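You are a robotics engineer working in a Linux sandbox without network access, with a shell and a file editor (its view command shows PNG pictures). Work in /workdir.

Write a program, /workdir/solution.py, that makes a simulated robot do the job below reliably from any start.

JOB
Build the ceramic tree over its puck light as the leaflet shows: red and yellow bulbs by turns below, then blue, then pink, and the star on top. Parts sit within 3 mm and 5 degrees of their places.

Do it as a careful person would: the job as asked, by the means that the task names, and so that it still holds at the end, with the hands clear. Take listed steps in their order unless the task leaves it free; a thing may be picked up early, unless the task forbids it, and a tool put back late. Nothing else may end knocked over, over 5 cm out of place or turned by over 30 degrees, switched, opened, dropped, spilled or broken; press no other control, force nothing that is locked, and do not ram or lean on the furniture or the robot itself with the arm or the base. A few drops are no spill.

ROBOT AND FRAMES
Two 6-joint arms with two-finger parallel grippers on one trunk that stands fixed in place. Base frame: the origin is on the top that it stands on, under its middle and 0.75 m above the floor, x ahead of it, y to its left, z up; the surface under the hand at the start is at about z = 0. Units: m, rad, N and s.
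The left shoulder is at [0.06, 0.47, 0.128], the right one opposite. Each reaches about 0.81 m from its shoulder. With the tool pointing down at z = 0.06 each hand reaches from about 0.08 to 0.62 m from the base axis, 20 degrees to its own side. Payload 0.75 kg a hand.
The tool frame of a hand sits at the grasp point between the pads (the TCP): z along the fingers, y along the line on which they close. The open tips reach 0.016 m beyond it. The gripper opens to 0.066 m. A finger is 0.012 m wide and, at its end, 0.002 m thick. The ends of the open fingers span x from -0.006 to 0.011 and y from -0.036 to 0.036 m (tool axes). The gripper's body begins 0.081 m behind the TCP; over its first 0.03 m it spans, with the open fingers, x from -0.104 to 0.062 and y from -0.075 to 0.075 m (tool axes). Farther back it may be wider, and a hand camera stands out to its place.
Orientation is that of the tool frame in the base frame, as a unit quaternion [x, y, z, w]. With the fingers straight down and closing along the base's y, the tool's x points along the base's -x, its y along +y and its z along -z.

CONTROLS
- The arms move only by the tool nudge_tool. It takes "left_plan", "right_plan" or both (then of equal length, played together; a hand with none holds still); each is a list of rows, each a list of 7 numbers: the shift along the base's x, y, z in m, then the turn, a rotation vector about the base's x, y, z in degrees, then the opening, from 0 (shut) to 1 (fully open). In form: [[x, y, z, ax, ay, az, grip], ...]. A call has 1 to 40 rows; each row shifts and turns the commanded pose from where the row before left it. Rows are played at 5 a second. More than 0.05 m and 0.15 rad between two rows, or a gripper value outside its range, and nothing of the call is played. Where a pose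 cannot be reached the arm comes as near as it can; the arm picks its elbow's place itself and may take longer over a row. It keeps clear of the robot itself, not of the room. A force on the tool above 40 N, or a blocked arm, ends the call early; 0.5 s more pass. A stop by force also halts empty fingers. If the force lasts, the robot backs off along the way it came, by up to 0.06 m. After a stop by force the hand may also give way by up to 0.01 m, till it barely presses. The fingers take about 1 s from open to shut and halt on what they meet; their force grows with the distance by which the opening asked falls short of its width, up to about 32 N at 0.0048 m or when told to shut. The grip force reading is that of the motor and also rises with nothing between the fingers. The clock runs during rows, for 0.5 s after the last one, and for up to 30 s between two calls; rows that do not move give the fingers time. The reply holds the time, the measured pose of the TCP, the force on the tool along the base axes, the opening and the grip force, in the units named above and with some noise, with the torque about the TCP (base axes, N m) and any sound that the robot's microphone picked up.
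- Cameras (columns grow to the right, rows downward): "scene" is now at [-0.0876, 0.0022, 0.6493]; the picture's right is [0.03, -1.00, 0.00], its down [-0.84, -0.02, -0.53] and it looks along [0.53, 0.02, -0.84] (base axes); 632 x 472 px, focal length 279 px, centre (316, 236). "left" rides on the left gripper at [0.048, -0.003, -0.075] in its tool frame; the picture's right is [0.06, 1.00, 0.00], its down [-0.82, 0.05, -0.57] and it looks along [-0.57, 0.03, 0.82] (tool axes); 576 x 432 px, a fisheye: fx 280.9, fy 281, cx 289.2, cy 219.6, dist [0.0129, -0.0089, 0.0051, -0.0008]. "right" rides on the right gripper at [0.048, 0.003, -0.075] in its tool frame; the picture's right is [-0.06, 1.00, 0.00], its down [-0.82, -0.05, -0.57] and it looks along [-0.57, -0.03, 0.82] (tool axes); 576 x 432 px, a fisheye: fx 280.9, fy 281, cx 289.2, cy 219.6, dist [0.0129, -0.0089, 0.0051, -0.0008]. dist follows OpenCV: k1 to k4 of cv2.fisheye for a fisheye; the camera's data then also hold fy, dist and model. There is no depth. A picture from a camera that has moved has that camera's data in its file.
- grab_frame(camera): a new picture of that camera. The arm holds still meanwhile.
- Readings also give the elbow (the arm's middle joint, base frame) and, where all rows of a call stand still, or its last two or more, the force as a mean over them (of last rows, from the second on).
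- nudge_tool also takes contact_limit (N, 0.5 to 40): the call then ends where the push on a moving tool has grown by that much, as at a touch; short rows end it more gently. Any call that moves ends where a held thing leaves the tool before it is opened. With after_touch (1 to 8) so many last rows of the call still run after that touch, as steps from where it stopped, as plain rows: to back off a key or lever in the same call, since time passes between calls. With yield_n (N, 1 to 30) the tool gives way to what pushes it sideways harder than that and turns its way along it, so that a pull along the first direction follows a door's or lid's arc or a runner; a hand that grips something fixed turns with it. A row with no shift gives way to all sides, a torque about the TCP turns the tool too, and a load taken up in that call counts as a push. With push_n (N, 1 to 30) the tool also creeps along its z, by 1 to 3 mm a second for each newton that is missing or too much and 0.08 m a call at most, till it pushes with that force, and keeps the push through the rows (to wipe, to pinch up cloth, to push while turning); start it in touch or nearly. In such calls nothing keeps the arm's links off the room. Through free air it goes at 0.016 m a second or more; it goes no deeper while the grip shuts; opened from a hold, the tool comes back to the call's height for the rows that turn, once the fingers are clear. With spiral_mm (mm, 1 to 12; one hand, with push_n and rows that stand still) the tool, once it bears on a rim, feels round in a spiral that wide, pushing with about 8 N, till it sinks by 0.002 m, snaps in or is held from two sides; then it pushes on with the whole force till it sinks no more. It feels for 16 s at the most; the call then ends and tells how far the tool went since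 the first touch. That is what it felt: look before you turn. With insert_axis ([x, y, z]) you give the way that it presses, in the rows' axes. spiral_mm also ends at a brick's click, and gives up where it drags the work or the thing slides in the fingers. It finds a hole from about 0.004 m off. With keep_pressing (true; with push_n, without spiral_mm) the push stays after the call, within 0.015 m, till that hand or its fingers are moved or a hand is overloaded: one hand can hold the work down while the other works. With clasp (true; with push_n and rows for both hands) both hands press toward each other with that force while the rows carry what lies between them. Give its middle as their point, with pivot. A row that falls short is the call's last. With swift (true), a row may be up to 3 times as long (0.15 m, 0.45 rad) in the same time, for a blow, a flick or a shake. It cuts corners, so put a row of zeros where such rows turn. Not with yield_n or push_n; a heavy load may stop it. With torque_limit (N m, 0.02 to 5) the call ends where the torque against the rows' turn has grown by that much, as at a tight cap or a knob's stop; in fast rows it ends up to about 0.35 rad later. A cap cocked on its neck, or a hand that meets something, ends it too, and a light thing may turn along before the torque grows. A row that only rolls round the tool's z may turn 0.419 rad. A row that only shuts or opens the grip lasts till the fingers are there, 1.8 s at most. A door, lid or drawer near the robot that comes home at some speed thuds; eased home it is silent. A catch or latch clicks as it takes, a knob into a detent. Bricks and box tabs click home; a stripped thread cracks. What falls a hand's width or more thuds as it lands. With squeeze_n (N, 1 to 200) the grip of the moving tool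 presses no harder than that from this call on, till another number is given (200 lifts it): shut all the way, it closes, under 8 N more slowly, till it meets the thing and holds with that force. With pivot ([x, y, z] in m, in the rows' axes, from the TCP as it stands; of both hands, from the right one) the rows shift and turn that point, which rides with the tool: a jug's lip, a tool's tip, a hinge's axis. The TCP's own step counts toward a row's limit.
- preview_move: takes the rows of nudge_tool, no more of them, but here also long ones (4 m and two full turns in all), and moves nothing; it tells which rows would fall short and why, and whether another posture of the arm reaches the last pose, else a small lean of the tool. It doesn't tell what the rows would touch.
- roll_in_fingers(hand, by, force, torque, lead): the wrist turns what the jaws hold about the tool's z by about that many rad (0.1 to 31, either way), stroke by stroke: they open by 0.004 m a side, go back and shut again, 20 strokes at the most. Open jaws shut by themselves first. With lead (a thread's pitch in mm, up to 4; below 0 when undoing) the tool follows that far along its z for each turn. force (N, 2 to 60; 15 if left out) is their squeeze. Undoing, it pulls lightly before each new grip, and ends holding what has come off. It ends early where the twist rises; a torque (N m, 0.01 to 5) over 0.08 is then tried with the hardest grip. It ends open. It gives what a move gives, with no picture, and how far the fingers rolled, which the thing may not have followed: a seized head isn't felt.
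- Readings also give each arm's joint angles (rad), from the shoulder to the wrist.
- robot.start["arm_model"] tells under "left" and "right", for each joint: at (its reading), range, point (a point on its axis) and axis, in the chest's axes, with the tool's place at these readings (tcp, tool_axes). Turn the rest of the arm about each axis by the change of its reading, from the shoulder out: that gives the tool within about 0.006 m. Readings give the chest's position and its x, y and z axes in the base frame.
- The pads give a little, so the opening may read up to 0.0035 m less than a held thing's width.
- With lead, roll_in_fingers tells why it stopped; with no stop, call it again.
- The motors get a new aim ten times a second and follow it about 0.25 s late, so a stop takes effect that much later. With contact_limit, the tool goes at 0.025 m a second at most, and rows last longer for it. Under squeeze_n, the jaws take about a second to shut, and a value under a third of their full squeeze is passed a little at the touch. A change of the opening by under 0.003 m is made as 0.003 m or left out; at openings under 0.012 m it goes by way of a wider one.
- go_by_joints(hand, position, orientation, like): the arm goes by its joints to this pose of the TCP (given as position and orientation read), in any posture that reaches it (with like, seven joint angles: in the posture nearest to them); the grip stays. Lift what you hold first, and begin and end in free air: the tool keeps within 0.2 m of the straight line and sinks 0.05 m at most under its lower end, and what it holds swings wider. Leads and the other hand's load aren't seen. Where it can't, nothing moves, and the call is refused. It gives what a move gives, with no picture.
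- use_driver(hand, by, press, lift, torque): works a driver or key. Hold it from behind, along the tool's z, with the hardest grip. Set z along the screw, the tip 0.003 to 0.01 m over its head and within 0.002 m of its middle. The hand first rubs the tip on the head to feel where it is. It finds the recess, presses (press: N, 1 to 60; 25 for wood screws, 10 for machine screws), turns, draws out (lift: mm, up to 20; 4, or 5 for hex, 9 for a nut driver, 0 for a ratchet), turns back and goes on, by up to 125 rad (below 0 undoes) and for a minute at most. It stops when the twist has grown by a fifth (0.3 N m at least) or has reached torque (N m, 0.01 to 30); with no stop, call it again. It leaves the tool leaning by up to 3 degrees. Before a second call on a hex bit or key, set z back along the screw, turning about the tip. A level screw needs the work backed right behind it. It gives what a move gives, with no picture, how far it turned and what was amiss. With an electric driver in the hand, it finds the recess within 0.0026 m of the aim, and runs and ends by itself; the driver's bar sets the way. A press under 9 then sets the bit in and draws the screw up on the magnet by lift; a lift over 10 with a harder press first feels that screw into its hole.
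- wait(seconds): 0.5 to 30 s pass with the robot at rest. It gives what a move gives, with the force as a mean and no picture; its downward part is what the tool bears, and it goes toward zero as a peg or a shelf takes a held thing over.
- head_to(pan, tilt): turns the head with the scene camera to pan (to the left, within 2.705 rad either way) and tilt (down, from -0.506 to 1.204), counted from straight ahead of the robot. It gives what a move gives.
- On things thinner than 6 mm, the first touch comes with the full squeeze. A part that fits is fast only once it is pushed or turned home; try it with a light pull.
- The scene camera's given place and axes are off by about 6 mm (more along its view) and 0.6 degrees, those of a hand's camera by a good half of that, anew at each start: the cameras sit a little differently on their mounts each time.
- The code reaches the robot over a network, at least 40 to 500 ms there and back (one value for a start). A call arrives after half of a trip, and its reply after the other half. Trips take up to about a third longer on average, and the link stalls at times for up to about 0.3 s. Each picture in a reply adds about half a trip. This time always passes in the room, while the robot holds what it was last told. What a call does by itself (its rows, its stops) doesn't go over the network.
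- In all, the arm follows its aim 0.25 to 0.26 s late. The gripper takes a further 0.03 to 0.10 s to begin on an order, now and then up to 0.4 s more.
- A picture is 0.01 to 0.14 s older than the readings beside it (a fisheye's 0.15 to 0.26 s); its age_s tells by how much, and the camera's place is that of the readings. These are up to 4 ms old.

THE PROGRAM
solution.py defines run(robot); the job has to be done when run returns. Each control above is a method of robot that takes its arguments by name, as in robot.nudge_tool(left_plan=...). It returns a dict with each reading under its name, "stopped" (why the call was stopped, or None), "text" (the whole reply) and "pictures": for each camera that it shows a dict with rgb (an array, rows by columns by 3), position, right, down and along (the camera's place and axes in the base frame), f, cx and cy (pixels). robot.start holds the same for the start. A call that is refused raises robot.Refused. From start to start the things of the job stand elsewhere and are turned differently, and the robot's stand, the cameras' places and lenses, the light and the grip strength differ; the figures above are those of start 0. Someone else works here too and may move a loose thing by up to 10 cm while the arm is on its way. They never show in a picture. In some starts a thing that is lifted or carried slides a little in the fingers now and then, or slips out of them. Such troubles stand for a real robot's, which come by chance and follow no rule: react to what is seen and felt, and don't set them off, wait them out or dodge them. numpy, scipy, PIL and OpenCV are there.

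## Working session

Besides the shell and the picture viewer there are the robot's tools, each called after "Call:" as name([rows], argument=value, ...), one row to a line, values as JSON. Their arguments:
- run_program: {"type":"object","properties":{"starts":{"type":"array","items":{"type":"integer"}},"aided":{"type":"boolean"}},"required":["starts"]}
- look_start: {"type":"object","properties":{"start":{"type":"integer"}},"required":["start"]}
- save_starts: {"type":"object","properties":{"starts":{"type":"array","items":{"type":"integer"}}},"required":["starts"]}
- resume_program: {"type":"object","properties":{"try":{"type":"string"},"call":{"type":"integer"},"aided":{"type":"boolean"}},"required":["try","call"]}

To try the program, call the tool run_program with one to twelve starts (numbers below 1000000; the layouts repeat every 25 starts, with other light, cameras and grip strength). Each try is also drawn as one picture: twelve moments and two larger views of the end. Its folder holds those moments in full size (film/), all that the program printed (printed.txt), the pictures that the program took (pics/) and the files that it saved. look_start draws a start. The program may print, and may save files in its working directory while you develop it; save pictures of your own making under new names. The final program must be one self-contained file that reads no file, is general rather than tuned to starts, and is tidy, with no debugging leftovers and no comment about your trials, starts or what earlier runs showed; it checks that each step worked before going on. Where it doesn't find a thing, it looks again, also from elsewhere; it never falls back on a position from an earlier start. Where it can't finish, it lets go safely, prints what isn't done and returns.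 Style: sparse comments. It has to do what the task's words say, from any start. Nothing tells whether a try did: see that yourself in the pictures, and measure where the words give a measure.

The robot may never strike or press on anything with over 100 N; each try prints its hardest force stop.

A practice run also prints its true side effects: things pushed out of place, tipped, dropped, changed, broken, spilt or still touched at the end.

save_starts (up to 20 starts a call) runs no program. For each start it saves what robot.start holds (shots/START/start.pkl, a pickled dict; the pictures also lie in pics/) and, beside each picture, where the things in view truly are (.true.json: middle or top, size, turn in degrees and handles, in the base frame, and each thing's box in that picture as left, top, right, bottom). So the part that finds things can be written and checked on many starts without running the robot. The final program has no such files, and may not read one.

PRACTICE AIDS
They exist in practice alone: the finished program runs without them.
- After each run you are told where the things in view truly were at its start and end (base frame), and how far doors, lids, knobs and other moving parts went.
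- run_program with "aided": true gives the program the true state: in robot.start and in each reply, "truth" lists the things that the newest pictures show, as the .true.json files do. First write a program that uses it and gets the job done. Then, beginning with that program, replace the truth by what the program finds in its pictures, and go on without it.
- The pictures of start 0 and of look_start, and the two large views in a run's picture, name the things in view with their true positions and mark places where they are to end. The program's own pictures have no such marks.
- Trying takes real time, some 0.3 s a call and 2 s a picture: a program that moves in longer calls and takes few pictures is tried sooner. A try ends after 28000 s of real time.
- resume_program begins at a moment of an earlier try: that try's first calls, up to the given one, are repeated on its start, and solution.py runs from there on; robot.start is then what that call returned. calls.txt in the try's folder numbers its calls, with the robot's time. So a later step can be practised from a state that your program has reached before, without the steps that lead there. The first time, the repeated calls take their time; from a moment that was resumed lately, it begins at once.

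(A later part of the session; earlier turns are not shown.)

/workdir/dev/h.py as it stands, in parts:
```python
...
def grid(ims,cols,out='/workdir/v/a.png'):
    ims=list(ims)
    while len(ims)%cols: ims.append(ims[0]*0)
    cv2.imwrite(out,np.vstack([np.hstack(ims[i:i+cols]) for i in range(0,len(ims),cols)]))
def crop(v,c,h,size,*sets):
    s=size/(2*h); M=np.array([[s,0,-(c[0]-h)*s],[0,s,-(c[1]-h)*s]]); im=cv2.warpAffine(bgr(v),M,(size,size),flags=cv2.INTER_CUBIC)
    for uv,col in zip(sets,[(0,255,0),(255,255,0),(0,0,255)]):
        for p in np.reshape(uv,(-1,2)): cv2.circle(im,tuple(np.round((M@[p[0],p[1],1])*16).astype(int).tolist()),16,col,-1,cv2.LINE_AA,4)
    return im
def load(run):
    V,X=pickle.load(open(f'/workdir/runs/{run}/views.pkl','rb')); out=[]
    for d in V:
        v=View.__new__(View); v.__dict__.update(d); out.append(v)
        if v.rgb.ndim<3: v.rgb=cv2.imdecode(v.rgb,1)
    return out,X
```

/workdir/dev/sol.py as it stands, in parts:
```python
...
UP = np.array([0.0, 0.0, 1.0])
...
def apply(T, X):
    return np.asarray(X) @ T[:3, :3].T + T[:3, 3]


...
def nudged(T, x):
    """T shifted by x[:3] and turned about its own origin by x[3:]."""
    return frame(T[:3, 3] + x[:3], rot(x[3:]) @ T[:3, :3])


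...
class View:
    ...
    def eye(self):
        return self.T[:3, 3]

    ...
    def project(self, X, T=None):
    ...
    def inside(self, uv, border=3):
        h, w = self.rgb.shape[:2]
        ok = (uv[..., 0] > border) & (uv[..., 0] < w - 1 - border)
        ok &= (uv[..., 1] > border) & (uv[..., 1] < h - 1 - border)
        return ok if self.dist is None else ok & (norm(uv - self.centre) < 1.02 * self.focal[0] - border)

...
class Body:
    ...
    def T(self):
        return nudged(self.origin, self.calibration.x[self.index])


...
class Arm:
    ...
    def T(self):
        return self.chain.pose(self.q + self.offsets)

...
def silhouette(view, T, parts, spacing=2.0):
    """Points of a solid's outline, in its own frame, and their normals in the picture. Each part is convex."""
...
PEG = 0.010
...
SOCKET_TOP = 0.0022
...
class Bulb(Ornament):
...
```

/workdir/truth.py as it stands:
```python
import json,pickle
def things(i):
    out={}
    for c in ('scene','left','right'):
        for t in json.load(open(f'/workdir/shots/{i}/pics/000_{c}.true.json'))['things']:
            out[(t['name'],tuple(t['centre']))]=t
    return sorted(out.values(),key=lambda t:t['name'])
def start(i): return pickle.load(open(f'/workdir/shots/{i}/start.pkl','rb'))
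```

View /workdir/v/a.png

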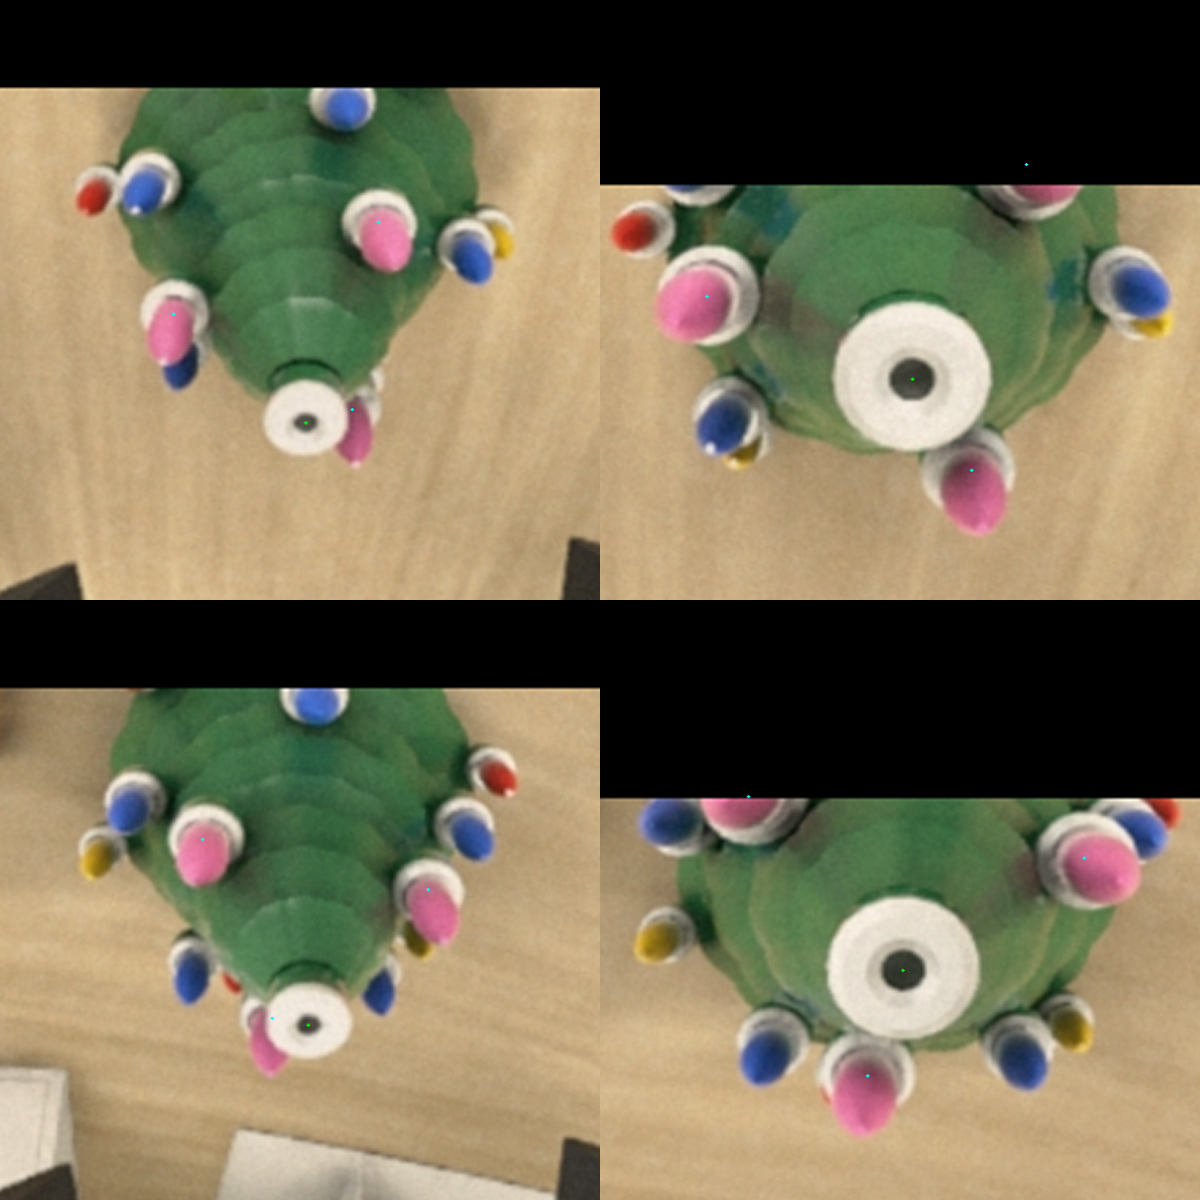

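```bash
cd /workdir; awk '/STEP fit_bulb .*small/{c++} c>=1' runs/020_start6/log.txt | cut -c1-200 | sed -n 1,150p
```

```text
STEP fit_bulb ['small tier'] 613.2
  plan ('pink bulb', np.float64(4.75), 'right', 42)
  plan ('pink bulb', np.float64(1.76), 'right', 42)
  plan ('pink bulb', np.float64(5.91), 'right', 42)
  plan ('pink bulb', np.float64(1.76), 'right', 42)
   move travel r [ 357.8 -262.4   51.9] err [ 0.1  0.7 -1.1 -0.2  0.1  0. ] w 28.2 F [-0.5  0.2 -0.4] 618.3  
 view 85 approach/pick right 618.3
   fit pink bulb 0.66 [ 1.2  0.5  0.   0.  -0.   0.5]
  sight ('pink bulb', np.True_, array([ 384.2, -264.1,    6.1, -126.1,    2.5,  126.1]), 'moved', array([0., 0., 0., 0., 0., 0.]))
   move settle r [ 358.2 -262.7   43.9] err [ 0.5  0.4 -0.1 -0.  -0.   0.1] w 28.2 F [ 0.6  0.6 -0.4] 619.8  
   move close_on r [ 356.7 -264.2   20.7] err [-1.  -1.1 -1.4 -0.1  0.3 -0.2] w 28.2 F [-0.8 -0.7  1. ] 621.5  
   move settle r [ 359.1 -261.4   19.1] err [ 1.3  1.8  1.1  0.3 -0.3 -0.1] w 28.2 F [-0.3 -0.2  0.8] 622.8  
   move settle r [ 358.8 -261.8   18.7] err [ 1.   1.3  0.7  0.4 -0.1 -0.1] w 28.2 F [ 1.7  2.  -0.5] 624.1  
   move settle r [ 358.2 -262.7   18.3] err [ 0.5  0.5  0.3 -0.4 -0.2  0.6] w 27.8 F [2.1 1.2 1.4] 625.4  
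   move close_on r [ 358.2 -263.3   18.3] err [0. 0. 0. 0. 0. 0.] w 11.8 F [ 0.6 -0.1 -0.4] 627.7  
   move pick r [ 357.5 -262.7   29. ] err [-0.3  0.5 -1.   0.  -0.   0.2] w 11.8 F [ 0.2  0.8 -0.8] 629.1  
   move pick r [ 357.7 -263.3   53.9] err [-0.  -0.2  0.9  0.2 -0.1 -0.1] w 11.8 F [ 0.4  0.3 -1.1] 631.2  
   move travel r [ 271.7 -112.4  199.8] err [-0.2 -0.3  1.   0.3 -0.   0.4] w 11.8 F [-0.5 -0.7 -2.3] 638.6  
 view 86 aim/lower right 638.6
  measure_held (True, 'grip point', array([ 5.3, -0. , 12.2]), 'change', array([ 0.1, -0. , -0.6, -0. , -0.7,  0. ]))
  find_seat [0.1 0.8 0. ]
   move lower r [297.4 -87.6 183. ] err [ 2.   0.4 -2.  -0.2 -0.1 -0.3] w 11.8 F [0.  0.3 0.4] 641.5  
   move settle r [295.  -87.  183.4] err [-0.3  1.   0.3  0.2  0.  -0.1] w 11.8 F [ 0.8  1.7 -0.8] 642.7  
   move settle r [295.9 -87.9 183.4] err [ 0.5  0.1  0.3 -0.  -0.   0.1] w 11.8 F [1.4 1.4 0. ] 644.0  
   move insert r [295.  -87.8 177.6] err [-0.3  0.2 -0.5 -0.1  0.2 -0.1] w 11.8 F [ 0.   0.1 -0.3] 645.5  
   move insert r [296.  -88.2 175.8] err [ 0.7 -0.2  1.2  0.1 -0.2  0.1] w 11.8 F [0.5 0.  1.6] 647.0  
   move insert r [296.4 -87.7 175.6] err [ 1.1  0.3  4.   0.4 -0.6  0.2] w 11.8 F [-0.8 -1.5  2.9] 648.4  
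   move insert r [295.7 -87.9 175.2] err [ 0.4  0.2  3.6  0.4 -0.3  0. ] w 11.8 F [-0.3 -0.7  2.4] 649.9  
   move insert r [295.4 -88.5 174.1] err [ 0.2 -0.4  2.6  0.2 -0.4 -0.1] w 11.8 F [ 0.1 -1.5  4.2] 651.4  
  SINK pink bulb False [ 0.1 -0.5  4.   0.2 -0.4 -0. ]
   move lower r [294.9 -88.7 189. ] err [-0.5 -0.7  0.9  0.2 -0.2  0.2] w 11.8 F [ 0.4  0.4 -0.9] 652.8  
   move travel r [294.2 -89.5 228.7] err [-1.  -0.8  0.5  0.3 -0.1  0.2] w 11.8 F [ 0.4  0.5 -1.1] 654.3  
 view 87 aim/lower right 654.3
  measure_held (True, 'grip point', array([ 6.5, -0. , 10.5]), 'change', array([-0.7,  0. , -3.7,  0. , -7.8, -0. ]))
  find_seat [-1.1 -0.8 -0. ]
   move travel r [291.2 -86.  223.9] err [ 0.8  1.1 -0.5  0.1 -0.1  0. ] w 11.8 F [1.4 1.4 1.2] 656.5  
 view 88 aim/lower right 656.5
  measure_held (True, 'grip point', array([ 6.2,  0. , 10.3]), 'change', array([-0.2,  0. , -0.2, -0. ,  0. ,  0. ]))
  find_seat [-0.7 -1.1 -0. ]
   move lower r [293.1 -86.2 181.6] err [ 0.5  0.4  0.2 -0.2 -0.1  0.1] w 11.8 F [ 0.6 -0.7 -0.4] 659.6  
   move insert r [293.  -87.  173.8] err [ 0.5 -0.4 -0.6 -0.3 -0.1  0.1] w 11.8 F [0.1 0.5 2.2] 661.5  
   move insert r [292.7 -86.7 173.1] err [ 0.2 -0.1  2.2  0.  -0.4  0.3] w 11.8 F [-1.4 -0.9  3.1] 662.8  
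   move insert r [292.9 -87.1 172.8] err [ 0.3 -0.5  1.9  0.3 -0.1 -0.2] w 11.8 F [ 0.2 -1.7  0.1] 664.1  
   move insert r [293.5 -86.5 173.2] err [ 0.9  0.1  4.2  0.2 -0.5 -0. ] w 11.8 F [-0.4 -0.6  4.9] 665.6  
  SINK pink bulb False [ 0.9  0.1  6.8  0.2 -0.5  0. ]
   move lower r [292.6 -86.9 185.1] err [ 0.  -0.3  0.6  0.2 -0.2  0.1] w 11.8 F [ 0.  -0.6 -1.9] 667.0  
   move travel r [293.7 -85.  205.4] err [ 0.4  0.6  0.9  0.1 -0.  -0.1] w 11.8 F [-0.3  1.  -1. ] 668.5  
 view 89 aim/lower right 668.5
  measure_held (True, 'grip point', array([ 6.3,  0. , 10.2]), 'change', array([-0.1,  0. , -0.3, -0. , -0.7, -0. ]))
  find_seat [ 0.9 -0.9 -0. ]
   move lower r [293.8 -86.4 180.6] err [-0.4  0.  -0.5 -0.2  0.2  0. ] w 11.8 F [ 0.6 -0.6 -1.2] 671.2  
   move insert r [294.  -86.  173.8] err [-0.2  0.4 -0.4  0.2  0.2  0. ] w 11.8 F [-0.4  0.2  1.6] 672.8  
   move insert r [294.4 -86.2 173.6] err [ 0.1  0.3  3.   0.5 -0.2 -0.1] w 11.8 F [ 0.7 -0.2  1.5] 674.3  
   move insert r [294.2 -86.3 173.3] err [ 0.   0.2  2.7  0.2 -0.2  0.1] w 11.8 F [-1.6 -2.6  4.2] 675.5  
  SINK pink bulb False [ 0.   0.2  7.2  0.2 -0.2  0.1]
   move lower r [294.3 -88.  185.3] err [ 0.1 -1.5  1.1  0.3 -0.1 -0.1] w 11.8 F [-0.3 -0.3 -0.5] 677.0  
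   move travel r [293.1 -85.7 204.4] err [-0.1 -0.1  0.2  0.3 -0.  -0. ] w 11.8 F [ 0.9 -0.4 -0.8] 678.3  
 view 90 aim/lower right 678.3
  measure_held (True, 'grip point', array([ 6.4,  0. , 10.1]), 'change', array([-0.2,  0. , -0.3, -0. , -0.9,  0. ]))
  find_seat [ 1.7 -0.7 -0. ]
   move lower r [296.3 -85.7 179.6] err [-0.3 -0.3 -1.2 -0.4 -0.1  0. ] w 11.8 F [-0.2  0.1  0.1] 680.9  
   move insert r [297.1 -84.5 179.3] err [ 0.5  0.9  5.4  0.6 -0.4  0. ] w 11.8 F [-1.5 -0.8  4. ] 682.3  
  SINK pink bulb False [ 0.6  0.9 13.4  0.6 -0.4  0. ]
   move lower r [296.1 -85.5 184.2] err [-0.5 -0.1  0.3  0.2 -0.1  0.1] w 11.8 F [ 0.4 -0.4 -1.3] 683.6  
   move travel r [293.5 -86.2 203.5] err [ 0.3 -0.7 -0.4  0.1  0.   0.1] w 11.8 F [ 1.  -0.7 -1.5] 684.9  
 view 91 aim/lower right 684.9
  measure_held (True, 'grip point', array([ 5.8,  0. , 10. ]), 'change', array([-0.8,  0. , -0.5,  0. , -1.2, -0. ]))
  TURNED small tier 3.2
  find_seat [0.5 0.9 0. ]
   move lower r [294.2 -86.4 181.3] err [-0.4  0.5  0.3 -0.   0.1 -0.1] w 11.8 F [-0.3 -1.2 -0.7] 687.4  
   move insert r [295. -86. 175.] err [ 0.4  0.9  1.   0.1 -0.   0. ] w 11.8 F [-2.5 -1.5  1.9] 689.1  
   move insert r [295.5 -86.5 174. ] err [ 0.9  0.5  3.4  0.2 -0.3  0.2] w 11.8 F [-1.  -1.5  3.4] 690.5  
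   move insert r [295.4 -86.5 173.8] err [ 0.7  0.5  3.3  0.3 -0.4  0.2] w 11.8 F [ 0.1 -0.5  4.6] 692.0  
  SINK pink bulb False [ 0.8  0.5  7.8  0.2 -0.4  0.2]
   move lower r [294.4 -85.9 184.2] err [-0.2  1.2  0.2  0.3 -0.1  0.2] w 11.8 F [-0.3  0.8 -0.8] 693.5  
   move travel r [304.9 -93.1 204.7] err [ 0.5 -0.5  0.8 -0.  -0.1 -0.1] w 11.8 F [ 0.7  0.  -0.4] 704.4  
 view 92 aim/lower right 704.4
  measure_held (True, 'grip point', array([6.2, 0. , 9.9]), 'change', array([-0.3, -0. , -1. ,  0. , -3.3, -0. ]))
  find_seat [-0.4  0.6  0. ]
   move lower r [306.8 -91.6 179.8] err [ 1.   0.8 -0.2 -0.1  0.1  0. ] w 11.8 F [-0.3  0.4  0.1] 707.1  
   move settle r [305.6 -91.1 180. ] err [-0.2  1.3  2.1  0.4 -0.5  0.3] w 11.8 F [1.9 1.8 0.1] 708.4  
   move settle r [304.9 -93.1 176.8] err [-0.8 -0.8 -1.1 -0.3  0.3 -0.1] w 11.8 F [-0.2 -0.6 -0.4] 709.6  
   move settle r [306.1 -92.6 177.8] err [ 0.3 -0.3 -0.2  0.   0.1  0.1] w 11.8 F [-0.1 -0.3  1. ] 710.9  
   move insert r [305.  -92.7 174.5] err [-0.8 -0.4  1.5  0.1 -0.1  0.2] w 11.8 F [-0.7 -1.   1.4] 712.3  
   move insert r [304.6 -91.9 173.4] err [-1.2  0.6  3.9  0.6 -0.4  0.2] w 11.8 F [-1.4 -0.6  2.6] 713.8  
   move insert r [305.1 -91.4 173.2] err [-0.7  1.   3.7  0.4 -0.1  0.1] w 11.8 F [-1.4 -0.7  1.5] 715.3  
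   move insert r [305.3 -92.  172.2] err [-0.5  0.4  2.8  0.5 -0.2  0.1] w 11.8 F [-0.4  0.2  1.4] 716.7  
   move insert r [304.7 -92.2 171.3] err [-1.1  0.2  4.7  0.6 -0.2  0. ] w 11.8 F [-1.9 -1.1  4.2] 718.2  
  SINK pink bulb False [-1.1  0.2  6.4  0.6 -0.2  0. ]
   move lower r [306.7 -92.4 183.3] err [ 0.9  0.   0.4  0.1  0.  -0.1] w 11.8 F [ 1.3  0.4 -0.7] 719.7  
   move travel r [295.8 -86.  206.2] err [ 0.3  1.1  3.3  0.5 -0.3  0.1] w 11.8 F [0.5 3.  0.8] 731.0  
 view 93 aim/lower right 731.0
  measure_held (True, 'grip point', array([6., 0., 7.]), 'change', array([-0.5,  0. , -3.6,  0. , -2.1, -0. ]))
  TURNED small tier 4.5
  find_seat [-0.8 -0.1  0. ]
   move travel r [305.5 -91.3 210.6] err [ 0.4 -0.3 -0.6 -0.3  0.1 -0.1] w 11.8 F [-0.9 -1.3 -0.7] 743.0  
 view 94 aim/lower right 743.0
  measure_held (True, 'grip point', array([6.3, 0. , 6.8]), 'change', array([ 0. ,  0. , -0.6,  0. , -1.2, -0. ]))
  find_seat [-1.2  0.   0. ]
   move lower r [302.9 -89.3 177.2] err [ 0.7  1.  -0.5 -0.4 -0.4  0.1] w 11.8 F [-0.5  0.7  0.3] 746.0  
   move settle r [301.9 -90.8 175.3] err [-0.3 -0.4 -0.3  0.  -0.   0.1] w 11.8 F [0.5 0.3 0.3] 747.3  
   move insert r [302.7 -89.5 174. ] err [ 0.4  1.   3.5  0.6 -0.5  0.1] w 11.8 F [-0.2 -0.3  0.8] 748.8  
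   move insert r [302.1 -89.9 171.7] err [-0.1  0.5  4.2  0.7 -0.2 -0.1] w 11.8 F [0.1 0.6 1. ] 750.7  
   move insert r [302.5 -89.8 170.6] err [ 0.3  0.6  6.5  0.9 -0.2 -0.2] w 11.8 F [-1.  -1.1  7.7] 752.4  
  SINK pink bulb False [ 0.3  0.6  8.   0.8 -0.2 -0.2]
   move lower r [302.3 -90.3 183.3] err [ 0.1  0.2  2.8  0.4 -0.5 -0.2] w 11.8 F [-0.5 -1.8 -0.4] 753.8  
   move travel r [305.8 -89.8 192.8] err [ 0.6  1.3  2.3  0.4 -0.2 -0.1] w 11.8 F [ 0.2  0.7 -0.8] 755.2  
 view 95 aim/lower right 755.2
  measure_held (True, 'grip point', array([6.9, 0. , 4.6]), 'change', array([ 0.1,  0. , -3.2, -0. , -3.1, -0. ]))
  find_seat False
   move travel r [305.9 -89.1 219.9] err [ 0.1  0.3  1.4  0.3 -0.2  0. ] w 11.8 F [ 0.5  0.  -0.5] 757.1  
 view 96 aim/lower right 757.1
  measure_held (True, 'grip point', array([6.8, 0. , 4.8]), 'change', array([-0.2,  0. ,  0.1,  0. , -0.5, -0. ]))
  TURNED small tier -4.3
  find_seat [-0.2 -0.3 -0. ]
   move lower r [304.7 -84.5 176.4] err [ 0.8  0.7  0.6 -0.  -0.2  0.1] w 11.8 F [-0.1  0.5  0.4] 760.3  
   move settle r [305.  -84.7 176.4] err [ 1.2  0.6  2.8  0.4 -0.1 -0.3] w 11.8 F [0.3 0.2 1.3] 761.7  
   move settle r [304.9 -85.4 176.7] err [ 1.  -0.2  2.9  0.4 -0.1 -0.2] w 11.8 F [ 1.5  0.6 -0.6] 763.1  
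   move settle r [304.2 -85.7 175.3] err [ 0.4 -0.4  1.8  0.4 -0.2 -0.3] w 11.8 F [ 0.7 -1.6  4.4] 764.4  
   move insert r [305.1 -84.8 173.5] err [ 1.2  0.4  4.8  0.8 -0.2 -0.1] w 11.8 F [0.5 0.2 1.7] 766.1  
   move insert r [304.4 -84.9 170.5] err [ 0.6  0.3  1.9  0.4 -0.2 -0.2] w 11.8 F [ 0.6 -0.1  2.8] 767.6  
   move insert r [303.9 -85.4 169.3] err [ 0.  -0.3  0.5  0.1  0.1 -0.1] w 11.8 F [-1.5 -1.3  1.4] 768.8  
   move insert r [304.3 -85.  167.8] err [ 0.4  0.2  2.5  0.3  0.1 -0.1] w 11.8 F [ 0.1 -1.1  3.8] 770.3  
  SINK pink bulb False [ 0.4  0.2  7.   0.3  0.  -0.2]
   move lower r [305.2 -85.5 179.2] err [ 1.4 -0.3  0.6  0.1 -0.3 -0.3] w 11.8 F [ 0.4 -0.2  0.3] 771.8  
   move travel r [304.5 -91.1 194.7] err [-0.2 -0.4 -2.8 -0.4  0.2  0.1] w 11.8 F [-0.9 -0.5 -0.1] 773.6  
 view 97 aim/lower right 773.6
  measure_held (True, 'grip point', array([ 9.4,  0. , -0.2]), 'change', array([ 1.7,  0. , -7.1, -0. , -6.6, -0. ]))
  find_seat [-0.7  1.3  0. ]
TROUBLE the pink bulb cannot be put in place as it is held
   move recover r [304.7 -90.9 194.9] err [0. 0. 0. 0. 0. 0.] w 11.8 F [-0.6 -0.6 -0.5] 775.0  
STEP fit_bulb ['small tier'] 775.0
   move travel r [ 339.9 -451.1  299.1] err [-0.1  0.1 -0.9 -0.2  0.2 -0.2] w 11.8 F [-1.8 -0.1 -1.9] 781.4  
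   move travel r [ 388.8 -172.5  191.3] err [-0.1 -0.5  1.2  0.3 -0.  -0. ] w 65.9 F [-1.2 -0.8 -1.1] 784.7  
 view 98 look_at/wide_views right 784.7
   move travel r [ 184.5 -167.5  191.2] err [-0.1  1.4  1.2  0.2 -0.3  0.1] w 65.9 F [ 0.5  0.7 -0.1] 787.5  
 view 99 look_at/wide_views right 787.5
   move travel r [ 251.1 -395.5  191.4] err [-0.1  0.1  1.4  0.1 -0.5 -0. ] w 65.9 F [0.5 0.7 0.8] 791.0  
 view 100 look_at/wide_views right 791.0
   move travel r [ 430.9 -398.2  188.8] err [-0.8 -0.5 -1.2 -0.1  0.3  0.1] w 65.9 F [-2.1 -0.2 -1. ] 793.5  
 view 101 look_at/wide_views right 793.5
   move travel r [ 458.2 -448.5  106.6] err [ 0.8  0.9  0.6 -0.2  0.  -0. ] w 65.9 F [-0.5  0.1  0.2] 795.7  
 view 102 look_at/inspect right 795.7
  sight ('pink bulb', True, array([ 468.3, -452.9,    6.1,  127.1,    0.4, -127.1]), 'moved', array([  22.9,   -2.9,    6.1,  127.1,    0.4, -127.1]))
  plan ('pink bulb', inf, None, None)
  plan ('pink bulb', inf, None, None)
  plan ('pink bulb', inf, None, None)
  plan ('pink bulb', inf, None, None)
  plan ('pink bulb', np.float64(0.06), 'right', 90)
  plan ('pink bulb', np.float64(0.06), 'right', 90)
```

```bash
cd /workdir; awk '/STEP fit_bulb .*small/{c++} c>=1' runs/020_start6/log.txt | cut -c1-200 | sed -n 151,260p; cd dev; cat > t41.py <<'E'
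from h import *
V,X=load('020_start6')
b=Bulb('pink')
ims=[]
for n in (86,87,89,91,93,95,97):
    v=V[n]; T=v.tool@v.held2
    pts,_=silhouette(v,T,b.parts)
    ims.append(crop(v,v.project(apply(T,0.008*UP)),90,400,v.project(apply(T,pts)),[v.project(apply(v.seen,(PEG-SOCKET_TOP)*UP))] if v.seen is not None else []))
    tr=[t for t in v.truth if 'pink' in str(t)]
    print(n,apply(T,0.01825*UP)*1000,T[:3,2]); 
    for t in v.truth:
        if 'pink' in t['name'] or 'small' in t['name']: print('    ',{k:t[k] for k in t if k not in('box',)})
grid(ims,4)
E
python3 t41.py
```

```text
   move travel r [ 452.  -452.9   51.4] err [ 1.7  0.2 -0.6 -0.1 -0.2  0.2] w 42.6 F [ 1.4  1.  -0.4] 797.9  
 view 103 approach/pick right 797.9
   fit pink bulb 0.97 [ 0.3  0.2  0.3  0.  -0.   0. ]
   fit pink bulb 0.98 [ 0.4  0.2  0.  -0.  -0.   0.1]
  sight ('pink bulb', np.True_, array([ 468.7, -452.7,    6.1,  127.1,    0.5, -127.1]), 'moved', array([ 0.4,  0.2,  0. , -0. , -0. ,  0.1]))
   move settle r [ 449.1 -453.    42.2] err [-1.6 -0.2 -0.8  0.   0.   0. ] w 27.8 F [-1.6 -0.1  0.1] 800.2  
   move close_on r [ 450.7 -453.6   20.3] err [ 0.  -0.8 -0.7 -0.1  0.2 -0.1] w 27.8 F [-1.  -0.1 -0.2] 801.8  
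   move settle r [ 450.3 -452.6   17.6] err [-0.5  0.2  0.6  0.2 -0.   0. ] w 27.8 F [-1.6  0.6  0.2] 803.1  
   move close_on r [ 449.9 -453.3   17.4] err [0. 0. 0. 0. 0. 0.] w 11.8 F [-0.6 -0.1  0.3] 805.2  
   move pick r [ 451.4 -453.3   28.2] err [ 0.7 -0.4 -0.8 -0.1  0.1  0.1] w 11.8 F [ 0.8 -0.9 -0.2] 806.6  
   move pick r [ 450.7 -453.4   52.4] err [ 0.  -0.6  0.4 -0.2 -0.1 -0. ] w 11.8 F [-0.1 -1.1 -1.6] 808.1  
   move travel r [ 451.5 -348.2   55.1] err [ 0.   0.2 -0.3  0.   0.   0. ] w 11.8 F [-1.6 -0.5 -0.2] 810.6  
   move set_down r [ 451.  -348.5   17.3] err [-0.4 -0.1 -0.1 -0.   0.2 -0. ] w 11.8 F [1.3 0.  0. ] 813.3  
   move let_go r [ 451.3 -348.7   17.2] err [0. 0. 0. 0. 0. 0.] w 23.7 F [ 0.5  0.2 -0.3] 814.5  
   move let_go r [ 451.9 -349.4   51.8] err [ 0.6 -0.7 -0.4 -0.2  0.   0.3] w 23.7 F [ 1.3  0.5 -0.9] 816.8  
REDO
   move recover r [ 452.3 -349.4   87.8] err [ 0.4  0.   1.1 -0.   0.1  0.1] w 23.7 F [-0.3 -1.3 -1. ] 818.7  
STEP fit_bulb ['small tier'] 818.7
   move travel r [ 447.5 -351.6   92.6] err [ 0.3 -0.7  0.7  0.   0.  -0.1] w 65.9 F [ 1.  -0.5 -1.8] 820.9  
 view 104 look_at/inspect right 820.9
  sight ('pink bulb', True, array([ 463.5, -335.3,    6.1,   99. ,   43.9,  -99. ]), 'moved', array([-0.8, -0.7, -0. , -0. ,  0. ,  0.7]))
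  plan ('pink bulb', np.float64(3.91), 'right', 42)
  plan ('pink bulb', np.float64(0.88), 'right', 42)
  plan ('pink bulb', np.float64(5.07), 'right', 42)
  plan ('pink bulb', np.float64(0.88), 'right', 42)
   move travel r [ 446.4 -356.    53.7] err [ 0.7 -1.1  0.6 -0.2 -0.1 -0. ] w 27.2 F [ 0.5  0.1 -1.7] 825.7  
 view 105 approach/pick right 825.7
   fit pink bulb 0.9 [ 0.5  0.2 -0.  -0.  -0.  -0.6]
  sight ('pink bulb', np.True_, array([ 463.5, -335.3,    6.1,   99. ,   43.9,  -99. ]), 'moved', array([0., 0., 0., 0., 0., 0.]))
   move settle r [ 444.8 -355.2   42.7] err [-0.9 -0.3 -1.2 -0.2 -0.1  0.1] w 27.2 F [-0.3  0.4  0. ] 827.5  
   move close_on r [ 444.8 -356.1   20.4] err [-0.9 -1.3 -1.6 -0.2  0.3 -0. ] w 27.2 F [-0.4 -0.4  0.8] 829.1  
   move settle r [ 445.5 -354.9   18.2] err [-0.3 -0.   0.1 -0.   0.   0.2] w 27.2 F [-0.5 -0.1 -0.1] 830.4  
   move close_on r [ 445.8 -354.8   18.5] err [0. 0. 0. 0. 0. 0.] w 11.8 F [-0.9 -0.3  0.6] 832.5  
   move pick r [ 447.4 -354.7   29.6] err [ 1.6  0.2 -0.4 -0.1 -0.1  0.1] w 11.8 F [ 0.1  0.  -2. ] 833.9  
   move pick r [ 447.2 -355.4   54.6] err [ 1.5 -0.4  1.6  0.1 -0.5 -0.1] w 11.8 F [ 1.1 -0.1 -0.7] 835.4  
   move travel r [ 287.4 -124.6  198.7] err [-0.  -1.8 -0.3 -0.3  0.  -0.1] w 11.8 F [-1.1 -1.  -0.4] 841.4  
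 view 106 aim/lower right 841.4
  measure_held (True, 'grip point', array([ 5.,  0., 12.]), 'change', array([-0.6,  0. , -1.6,  0. , -2.4, -0. ]))
  find_seat [-0.2  0.9  0. ]
   move lower r [300.5 -90.  185.7] err [-0.3  1.3  1.   0.1 -0.1  0.2] w 11.8 F [ 1.2  0.1 -0.3] 844.3  
   move settle r [300.7 -91.2 183.1] err [-0.   0.1  0.4  0.2  0.1  0.1] w 11.8 F [ 0.3  0.1 -0.1] 845.6  
   move insert r [300.8 -91.1 178.8] err [ 0.   0.2  1.   0.2  0.1 -0. ] w 11.8 F [ 0.2 -1.   1.3] 847.0  
   move insert r [301.2 -90.4 178.4] err [ 0.5  1.   4.1  0.6 -0.4  0.1] w 11.8 F [-0.3 -0.5  4. ] 848.5  
  SINK pink bulb False [ 0.5  0.9  8.7  0.6 -0.4  0.1]
   move lower r [299.8 -92.1 188.4] err [-0.8 -0.8  0.7  0.  -0.2  0.1] w 11.8 F [-0.4 -0.5 -1.4] 850.0  
   move travel r [301.5 -92.5 228.5] err [ 0.6 -0.3  0.7  0.1 -0.1 -0. ] w 11.8 F [ 1.5  1.5 -0.4] 851.5  
 view 107 aim/lower right 851.5
  measure_held (True, 'grip point', array([ 5.7,  0. , 10.8]), 'change', array([-0.1,  0. , -2.1, -0. , -3.6,  0. ]))
  find_seat [0.1 0.6 0. ]
   move travel r [304.7 -93.4 225.3] err [ 0.1 -0.3 -0.3 -0.1 -0.   0.2] w 11.8 F [ 0.6 -0.5 -0.5] 853.6  
 view 108 aim/lower right 853.6
  measure_held (True, 'grip point', array([ 5.6,  0. , 10.7]), 'change', array([-0.2,  0. , -0.2, -0. , -0.2,  0. ]))
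  find_seat [-0.4  1.3  0. ]
   move lower r [303.7 -91.8 182.3] err [-0.5 -0.2 -0.3 -0.   0.1  0. ] w 11.8 F [-0.2  0.5  0.9] 856.7  
   move insert r [304.4 -91.6 177.9] err [ 0.2  0.1  2.3  0.3 -0.1 -0.2] w 11.8 F [-1.7 -2.3  2.2] 858.4  
   move insert r [304.2 -91.5 178. ] err [ 0.   0.1  2.4  0.3 -0.4  0.2] w 11.8 F [ 0.2 -1.2  0.1] 859.7  
   move insert r [304.5 -91.  177.7] err [ 0.3  0.7  4.5  0.6 -0.2 -0.3] w 11.8 F [1.  0.4 4.3] 861.1  
  SINK pink bulb False [ 0.3  0.6 10.2  0.6 -0.2 -0.3]
   move lower r [304.3 -91.1 186.4] err [ 0.1  0.6  0.8  0.3 -0.  -0.1] w 11.8 F [-0.3  0.8 -1.3] 862.4  
   move travel r [304.6 -94.  215.7] err [ 0.  -1.1  0.1 -0.  -0.2 -0. ] w 11.8 F [ 0.3 -1.9 -2. ] 863.7  
 view 109 aim/lower right 863.7
  measure_held (True, 'grip point', array([6.1, 0. , 9.8]), 'change', array([ 0. ,  0. , -1.5,  0. , -2. ,  0. ]))
  find_seat [-0.3  1.4  0. ]
   move lower r [304.4 -91.2 181.6] err [ 0.1 -0.   0.4  0.1 -0.1  0.1] w 11.8 F [ 0.2 -1.3  0. ] 866.6  
   move insert r [305.2 -90.4 178.1] err [ 0.9  0.9  3.8  0.4 -0.1 -0.4] w 11.8 F [-1.6 -1.1  2.8] 868.2  
   move insert r [304.3 -90.8 176.8] err [-0.1  0.4  2.5  0.3 -0.1  0.1] w 11.8 F [-0.4 -1.8  2.2] 869.7  
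   move insert r [304.3 -91.2 176.2] err [-0.   0.   1.9  0.3 -0.1  0.1] w 11.8 F [ 0.5 -0.1  0.6] 871.0  
   move insert r [304.2 -90.6 171.4] err [-0.2  0.6 -0.8 -0.1  0.2 -0. ] w 11.8 F [-0.8 -1.1  0.2] 872.5  
   move insert r [304.4 -91.  168.9] err [ 0.   0.2  0.2  0.1  0.1 -0. ] w 11.8 F [-0.4  0.1  0.7] 873.7  
  SINK pink bulb True [ 0.   0.2  2.7  0.1  0.1 -0. ]
   move let_go r [304.2 -91.  168.9] err [0. 0. 0. 0. 0. 0.] w 23.7 F [-1.  -0.4 -0.4] 875.0  
   move let_go r [304.6 -91.2 204.9] err [ 0.4 -0.2  1.   0.1 -0.2 -0. ] w 23.7 F [-1.1 -0.2  0.3] 877.2  
 view 110 install/fit_ornament right 877.2
   fit pink bulb 0.81 [-0.2  2.3  0.   0.   0.   0. ]
  seated ('pink bulb', 1, True)
STEP fit_bulb ['small tier'] 877.2
  plan ('pink bulb', np.float64(1.0), 'right', 0)
  plan ('pink bulb', np.float64(1.0), 'right', 0)
  plan ('pink bulb', np.float64(1.0), 'right', 0)
   move travel r [ 275.9 -283.3   73.4] err [ 0.1  0.5  0.4 -0.2  0.2  0.3] w 27.8 F [0.9 1.1 0.6] 884.3  
 view 111 approach/pick right 884.3
   fit pink bulb 0.82 [0.7 0.9 0.5 0.  0.  0. ]
   fit pink bulb 0.83 [ 0.9  1.  -0.   0.   0.   0. ]
  sight ('pink bulb', np.True_, array([ 275.1, -284. ,    7.5,    0. ,    0. ,    0. ]), 'moved', array([ 0.9,  1. , -0. ,  0. ,  0. ,  0. ]))
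   move settle r [ 277.1 -282.9   62.9] err [ 0.4 -0.1 -1.2  0.1 -0.  -0.2] w 27.8 F [1.6 0.1 1. ] 886.0  
   move close_on r [ 275.5 -284.3   41.7] err [-1.2 -1.5 -0.3 -0.1  0.  -0.1] w 27.8 F [-1.  -0.2 -0.7] 887.7  
   move settle r [ 276.4 -282.1   37.8] err [-0.3  0.7 -0.1 -0.2  0.1  0.1] w 27.8 F [ 0.1  0.6 -1.6] 889.0  
   move close_on r [ 277.8 -282.1   38. ] err [0. 0. 0. 0. 0. 0.] w 11.8 F [0.3 0.6 0.1] 890.9  
   move pick r [ 276.9 -283.3   49.7] err [ 0.1 -0.4 -0.3  0.2 -0.  -0.2] w 11.8 F [ 0.   0.3 -0.9] 892.3  
   move pick r [ 276.9 -282.5   73.8] err [ 0.2  0.3  0.7  0.2 -0.5 -0. ] w 11.8 F [ 0.5 -1.9 -0.5] 893.8  
   move travel r [366.5 -50.9 207.9] err [-0.3 -1.4  4.8  0.2 -0.1  0.1] w 11.8 F [-3.5 -6.1 -3.2] 900.1  
 view 112 aim/lower right 900.1
  measure_held (True, 'grip point', array([3.6, 0. , 9.9]), 'change', array([ 0.4,  0. , -0.5,  0. ,  0.4,  0. ]))
  TURNED small tier 3.7
  find_seat [-0.7 -0.1  0. ]
   move lower r [364.  -45.6 184.3] err [ 0.7  1.  -5.3 -0.3  0.1  0. ] w 11.8 F [3.9 4.8 1.8] 902.7  
   move settle r [363.3 -46.3 184.4] err [-0.   0.3 -3.2 -0.4  0.2  0. ] w 11.8 F [-0.7 -0.2 -0.8] 903.9  
   move insert r [363.2 -46.  179.7] err [-0.1  0.6 -2.9 -0.2  0.2  0. ] w 11.8 F [-1.   1.  -1.8] 905.2  
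   move insert r [363.5 -46.7 175.8] err [ 0.2 -0.1 -3.3 -0.3  0.2 -0. ] w 11.8 F [1.8 3.8 0.6] 906.5  
  SINK pink bulb True [ 0.2 -0.1  1.2 -0.3  0.2 -0. ]
   move let_go r [363.5 -46.7 176.2] err [0. 0. 0. 0. 0. 0.] w 23.7 F [0.8 0.6 0.9] 908.2  
   move let_go r [363.1 -47.6 215.9] err [-0.4 -0.9  4.7  0.2 -0.1  0.1] w 23.7 F [-3.9 -5.6 -3.4] 910.5  
 view 113 install/fit_ornament right 910.5
   fit pink bulb 0.7 [0.5 0.2 0.  0.  0.  0. ]
  seated ('pink bulb', 2, True)
STEP fit_bulb ['small tier'] 910.5
  plan ('pink bulb', np.float64(0.58), 'right', 0)
  plan ('pink bulb', np.float64(0.58), 'right', 0)
   move travel r [  69.7 -204.8   66.9] err [-1.5 -0.1  1.5 -0.1  0.   0.2] w 27.8 F [0.2 0.2 0. ] 918.6  
 view 114 approach/pick right 918.6
86 [ 280.14  -103.721  192.541] [ 0.009 -0.002  1.   ]
     {'name': 'small tree tier', 'centre': [0.308, -0.042, 0.174], 'size': [0.083, 0.078, 0.068], 'yaw': 27.0, 'tilt': 0, 'foot_top_z': [0.14, 0.208]}
     {'name': 'pink peg bulb', 'centre': [0.269, -0.104, 0.191], 'size': [0.013, 0.013, 0.037], 'yaw': -59.0, 'tilt': 179, 'foot_top_z': [0.173, 0.21]}
     {'name': 'pink peg bulb', 'centre': [0.061, -0.209, 0.019], 'size': [0.013, 0.013, 0.037], 'yaw': -42.0, 'tilt': 0, 'foot_top_z': [0.0, 0.037]}
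87 [302.346 -81.256 223.663] [0.096 0.086 0.992]
     {'name': 'small tree tier', 'centre': [0.306, -0.043, 0.174], 'size': [0.083, 0.078, 0.068], 'yaw': 28.0, 'tilt': 0, 'foot_top_z': [0.14, 0.208]}
     {'name': 'pink peg bulb', 'centre': [0.291, -0.081, 0.221], 'size': [0.013, 0.013, 0.037], 'yaw': -59.0, 'tilt': 174, 'foot_top_z': [0.202, 0.24]}
     {'name': 'pink peg bulb', 'centre': [0.061, -0.209, 0.019], 'size': [0.013, 0.013, 0.037], 'yaw': -42.0, 'tilt': 0, 'foot_top_z': [0.0, 0.037]}
     {'name': 'pink peg bulb', 'centre': [0.266, -0.284, 0.026], 'size': [0.013, 0.013, 0.037], 'yaw': -90.0, 'tilt': 0, 'foot_top_z': [0.007, 0.044]}
89 [304.186 -79.583 202.024] [ 0.013 -0.001  1.   ]
     {'name': 'small tree tier', 'centre': [0.307, -0.043, 0.174], 'size': [0.083, 0.078, 0.068], 'yaw': 30.0, 'tilt': 0, 'foot_top_z': [0.14, 0.208]}
     {'name': 'pink peg bulb', 'centre': [0.293, -0.079, 0.199], 'size': [0.013, 0.013, 0.037], 'yaw': -77.0, 'tilt': 180, 'foot_top_z': [0.181, 0.218]}
     {'name': 'pink peg bulb', 'centre': [0.061, -0.209, 0.019], 'size': [0.013, 0.013, 0.037], 'yaw': -42.0, 'tilt': 0, 'foot_top_z': [0.0, 0.037]}
     {'name': 'pink peg bulb', 'centre': [0.266, -0.284, 0.026], 'size': [0.013, 0.013, 0.037], 'yaw': -90.0, 'tilt': 0, 'foot_top_z': [0.007, 0.044]}
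91 [303.622 -80.971 200.181] [0.022 0.004 1.   ]
     {'name': 'small tree tier', 'centre': [0.308, -0.042, 0.174], 'size': [0.083, 0.078, 0.068], 'yaw': 31.0, 'tilt': 0, 'foot_top_z': [0.14, 0.208]}
     {'name': 'pink peg bulb', 'centre': [0.293, -0.08, 0.197], 'size': [0.013, 0.013, 0.037], 'yaw': -77.0, 'tilt': 179, 'foot_top_z': [0.178, 0.215]}
     {'name': 'pink peg bulb', 'centre': [0.061, -0.209, 0.019], 'size': [0.013, 0.013, 0.037], 'yaw': -42.0, 'tilt': 0, 'foot_top_z': [0.0, 0.037]}
     {'name': 'pink peg bulb', 'centre': [0.266, -0.284, 0.026], 'size': [0.013, 0.013, 0.037], 'yaw': -90.0, 'tilt': 0, 'foot_top_z': [0.007, 0.044]}
93 [303.642 -81.395 205.762] [0.029 0.006 1.   ]
     {'name': 'small tree tier', 'centre': [0.306, -0.043, 0.174], 'size': [0.083, 0.078, 0.068], 'yaw': 35.0, 'tilt': 0, 'foot_top_z': [0.14, 0.208]}
     {'name': 'pink peg bulb', 'centre': [0.295, -0.079, 0.201], 'size': [0.013, 0.013, 0.037], 'yaw': -77.0, 'tilt': 168, 'foot_top_z': [0.181, 0.221]}
     {'name': 'pink peg bulb', 'centre': [0.061, -0.209, 0.019], 'size': [0.013, 0.013, 0.037], 'yaw': -42.0, 'tilt': 0, 'foot_top_z': [0.0, 0.037]}
     {'name': 'pink peg bulb', 'centre': [0.266, -0.284, 0.026], 'size': [0.013, 0.013, 0.037], 'yaw': -90.0, 'tilt': 0, 'foot_top_z': [0.007, 0.044]}
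95 [308.223 -82.932 194.812] [0.017 0.041 0.999]
     {'name': 'small tree tier', 'centre': [0.306, -0.043, 0.174], 'size': [0.083, 0.078, 0.068], 'yaw': 33.0, 'tilt': 0, 'foot_top_z': [0.14, 0.208]}
     {'name': 'pink peg bulb', 'centre': [0.299, -0.078, 0.189], 'size': [0.013, 0.013, 0.037], 'yaw': -37.0, 'tilt': 165, 'foot_top_z': [0.169, 0.209]}
     {'name': 'pink peg bulb', 'centre': [0.061, -0.209, 0.019], 'size': [0.013, 0.013, 0.037], 'yaw': -42.0, 'tilt': 0, 'foot_top_z': [0.0, 0.037]}
     {'name': 'pink peg bulb', 'centre': [0.266, -0.284, 0.026], 'size': [0.013, 0.013, 0.037], 'yaw': -90.0, 'tilt': 0, 'foot_top_z': [0.007, 0.044]}
97 [304.869 -88.229 201.884] [ 0.005 -0.023  1.   ]
     {'name': 'small tree tier', 'centre': [0.307, -0.042, 0.174], 'size': [0.083, 0.078, 0.068], 'yaw': 33.0, 'tilt': 0, 'foot_top_z': [0.14, 0.208]}
     {'name': 'pink peg bulb', 'centre': [0.295, -0.079, 0.195], 'size': [0.013, 0.013, 0.037], 'yaw': -19.0, 'tilt': 156, 'foot_top_z': [0.175, 0.215]}
     {'name': 'pink peg bulb', 'centre': [0.061, -0.209, 0.019], 'size': [0.013, 0.013, 0.037], 'yaw': -42.0, 'tilt': 0, 'foot_top_z': [0.0, 0.037]}
     {'name': 'pink peg bulb', 'centre': [0.266, -0.284, 0.026], 'size': [0.013, 0.013, 0.037], 'yaw': -90.0, 'tilt': 0, 'foot_top_z': [0.007, 0.044]}
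```

View /workdir/v/a.png

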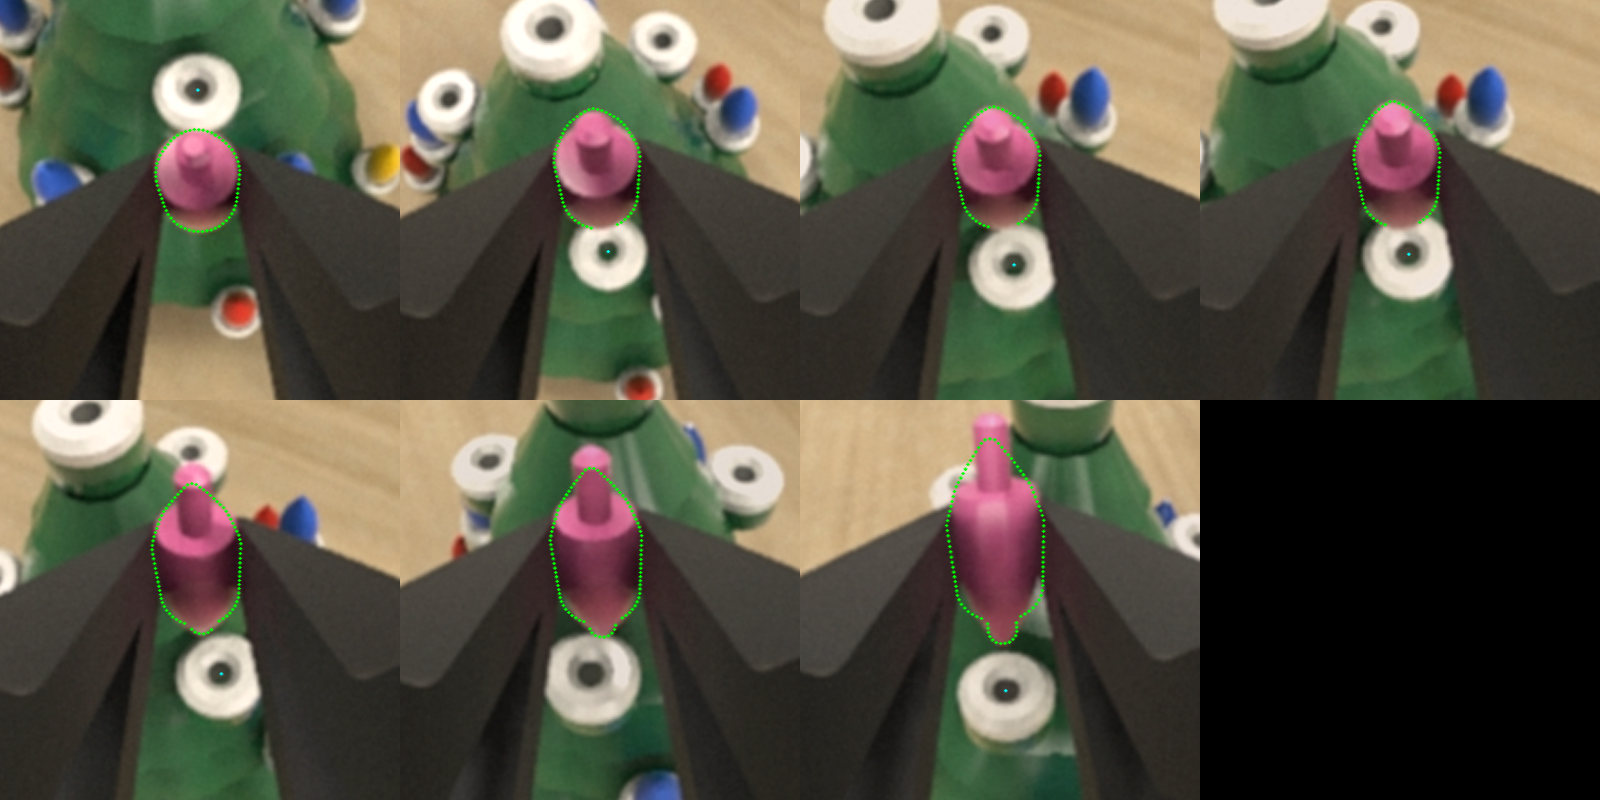

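```bash
cd /workdir; grep -n "pink" runs/020_start6/log.txt | head -20 | cut -c1-200; grep -n "view" runs/020_start6/log.txt | sed -n 1,30p; cd dev; cat > t42.py <<'E'
from h import *
V,X=load('020_start6')
b=Bulb('pink')
T=nudged(np.eye(4),np.r_[np.array([384.2, -264.1,    6.1])/1000,np.radians([-126.1,    2.5,  126.1])])
ims=[]
for n in list(range(12,22))+[85]:
    v=V[n]
    c=v.project(apply(T,0.018*UP))
    if not v.inside(c,10): continue
    pts,_=silhouette(v,T,b.parts)
    im=crop(v,c,50,400,v.project(apply(T,pts))); cv2.putText(im,str(n),(5,25),0,0.8,(0,0,255),2); ims.append(im)
grid(ims,4)
E
python3 t42.py
```

```text
82:  sight ('pink bulb', True, array([  71.3, -206.7,   -0. ,    0. ,    0. ,    0. ]), 'moved', array([14.6, -0.7, -0. ,  0. ,  0. ,  0. ]))
652:  plan ('pink bulb', np.float64(4.75), 'right', 42)
653:  plan ('pink bulb', np.float64(1.76), 'right', 42)
654:  plan ('pink bulb', np.float64(5.91), 'right', 42)
655:  plan ('pink bulb', np.float64(1.76), 'right', 42)
658:   fit pink bulb 0.66 [ 1.2  0.5  0.   0.  -0.   0.5]
659:  sight ('pink bulb', np.True_, array([ 384.2, -264.1,    6.1, -126.1,    2.5,  126.1]), 'moved', array([0., 0., 0., 0., 0., 0.]))
680:  SINK pink bulb False [ 0.1 -0.5  4.   0.2 -0.4 -0. ]
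695:  SINK pink bulb False [ 0.9  0.1  6.8  0.2 -0.5  0. ]
705:  SINK pink bulb False [ 0.   0.2  7.2  0.2 -0.2  0.1]
713:  SINK pink bulb False [ 0.6  0.9 13.4  0.6 -0.4  0. ]
724:  SINK pink bulb False [ 0.8  0.5  7.8  0.2 -0.4  0.2]
739:  SINK pink bulb False [-1.1  0.2  6.4  0.6 -0.2  0. ]
755:  SINK pink bulb False [ 0.3  0.6  8.   0.8 -0.2 -0.2]
774:  SINK pink bulb False [ 0.4  0.2  7.   0.3  0.  -0.2]
780:TROUBLE the pink bulb cannot be put in place as it is held
794:  sight ('pink bulb', True, array([ 468.3, -452.9,    6.1,  127.1,    0.4, -127.1]), 'moved', array([  22.9,   -2.9,    6.1,  127.1,    0.4, -127.1]))
795:  plan ('pink bulb', inf, None, None)
796:  plan ('pink bulb', inf, None, None)
797:  plan ('pink bulb', inf, None, None)
6: view 0 look_at/study left 11.0
10: view 1 look_at/study left 14.4
14: view 2 look_at/study left 19.8
18: view 3 look_at/study left 23.4
23: view 4 look_at/study left 26.4
27: view 5 look_at/study left 29.6
33: view 6 look_at/study right 37.9
37: view 7 look_at/study right 41.4
41: view 8 look_at/study right 46.8
45: view 9 look_at/study right 50.4
50: view 10 look_at/study right 52.9
54: view 11 look_at/study right 56.1
59: view 12 look_at/survey_rack right 59.7
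61: view 13 look_at/survey_rack right 63.2
63: view 14 look_at/survey_rack right 68.8
69: view 15 look_at/inspect right 73.2
72: view 16 look_at/inspect right 75.7
75: view 17 look_at/inspect right 78.5
78: view 18 look_at/inspect right 82.0
81: view 19 look_at/inspect right 84.2
86: view 20 look_at/inspect right 86.6
90: view 21 approach/pick right 88.4
99: view 22 aim/lower right 102.1
107: view 23 install/fit_puck right 111.7
112: view 24 look_at/inspect left 119.3
117: view 25 approach/pick left 121.9
126: view 26 install/fit_tier left 131.7
129: view 27 aim/lower left 135.8
137: view 28 install/fit_tier left 145.2
142: view 29 look_at/fit_tier right 153.8
```

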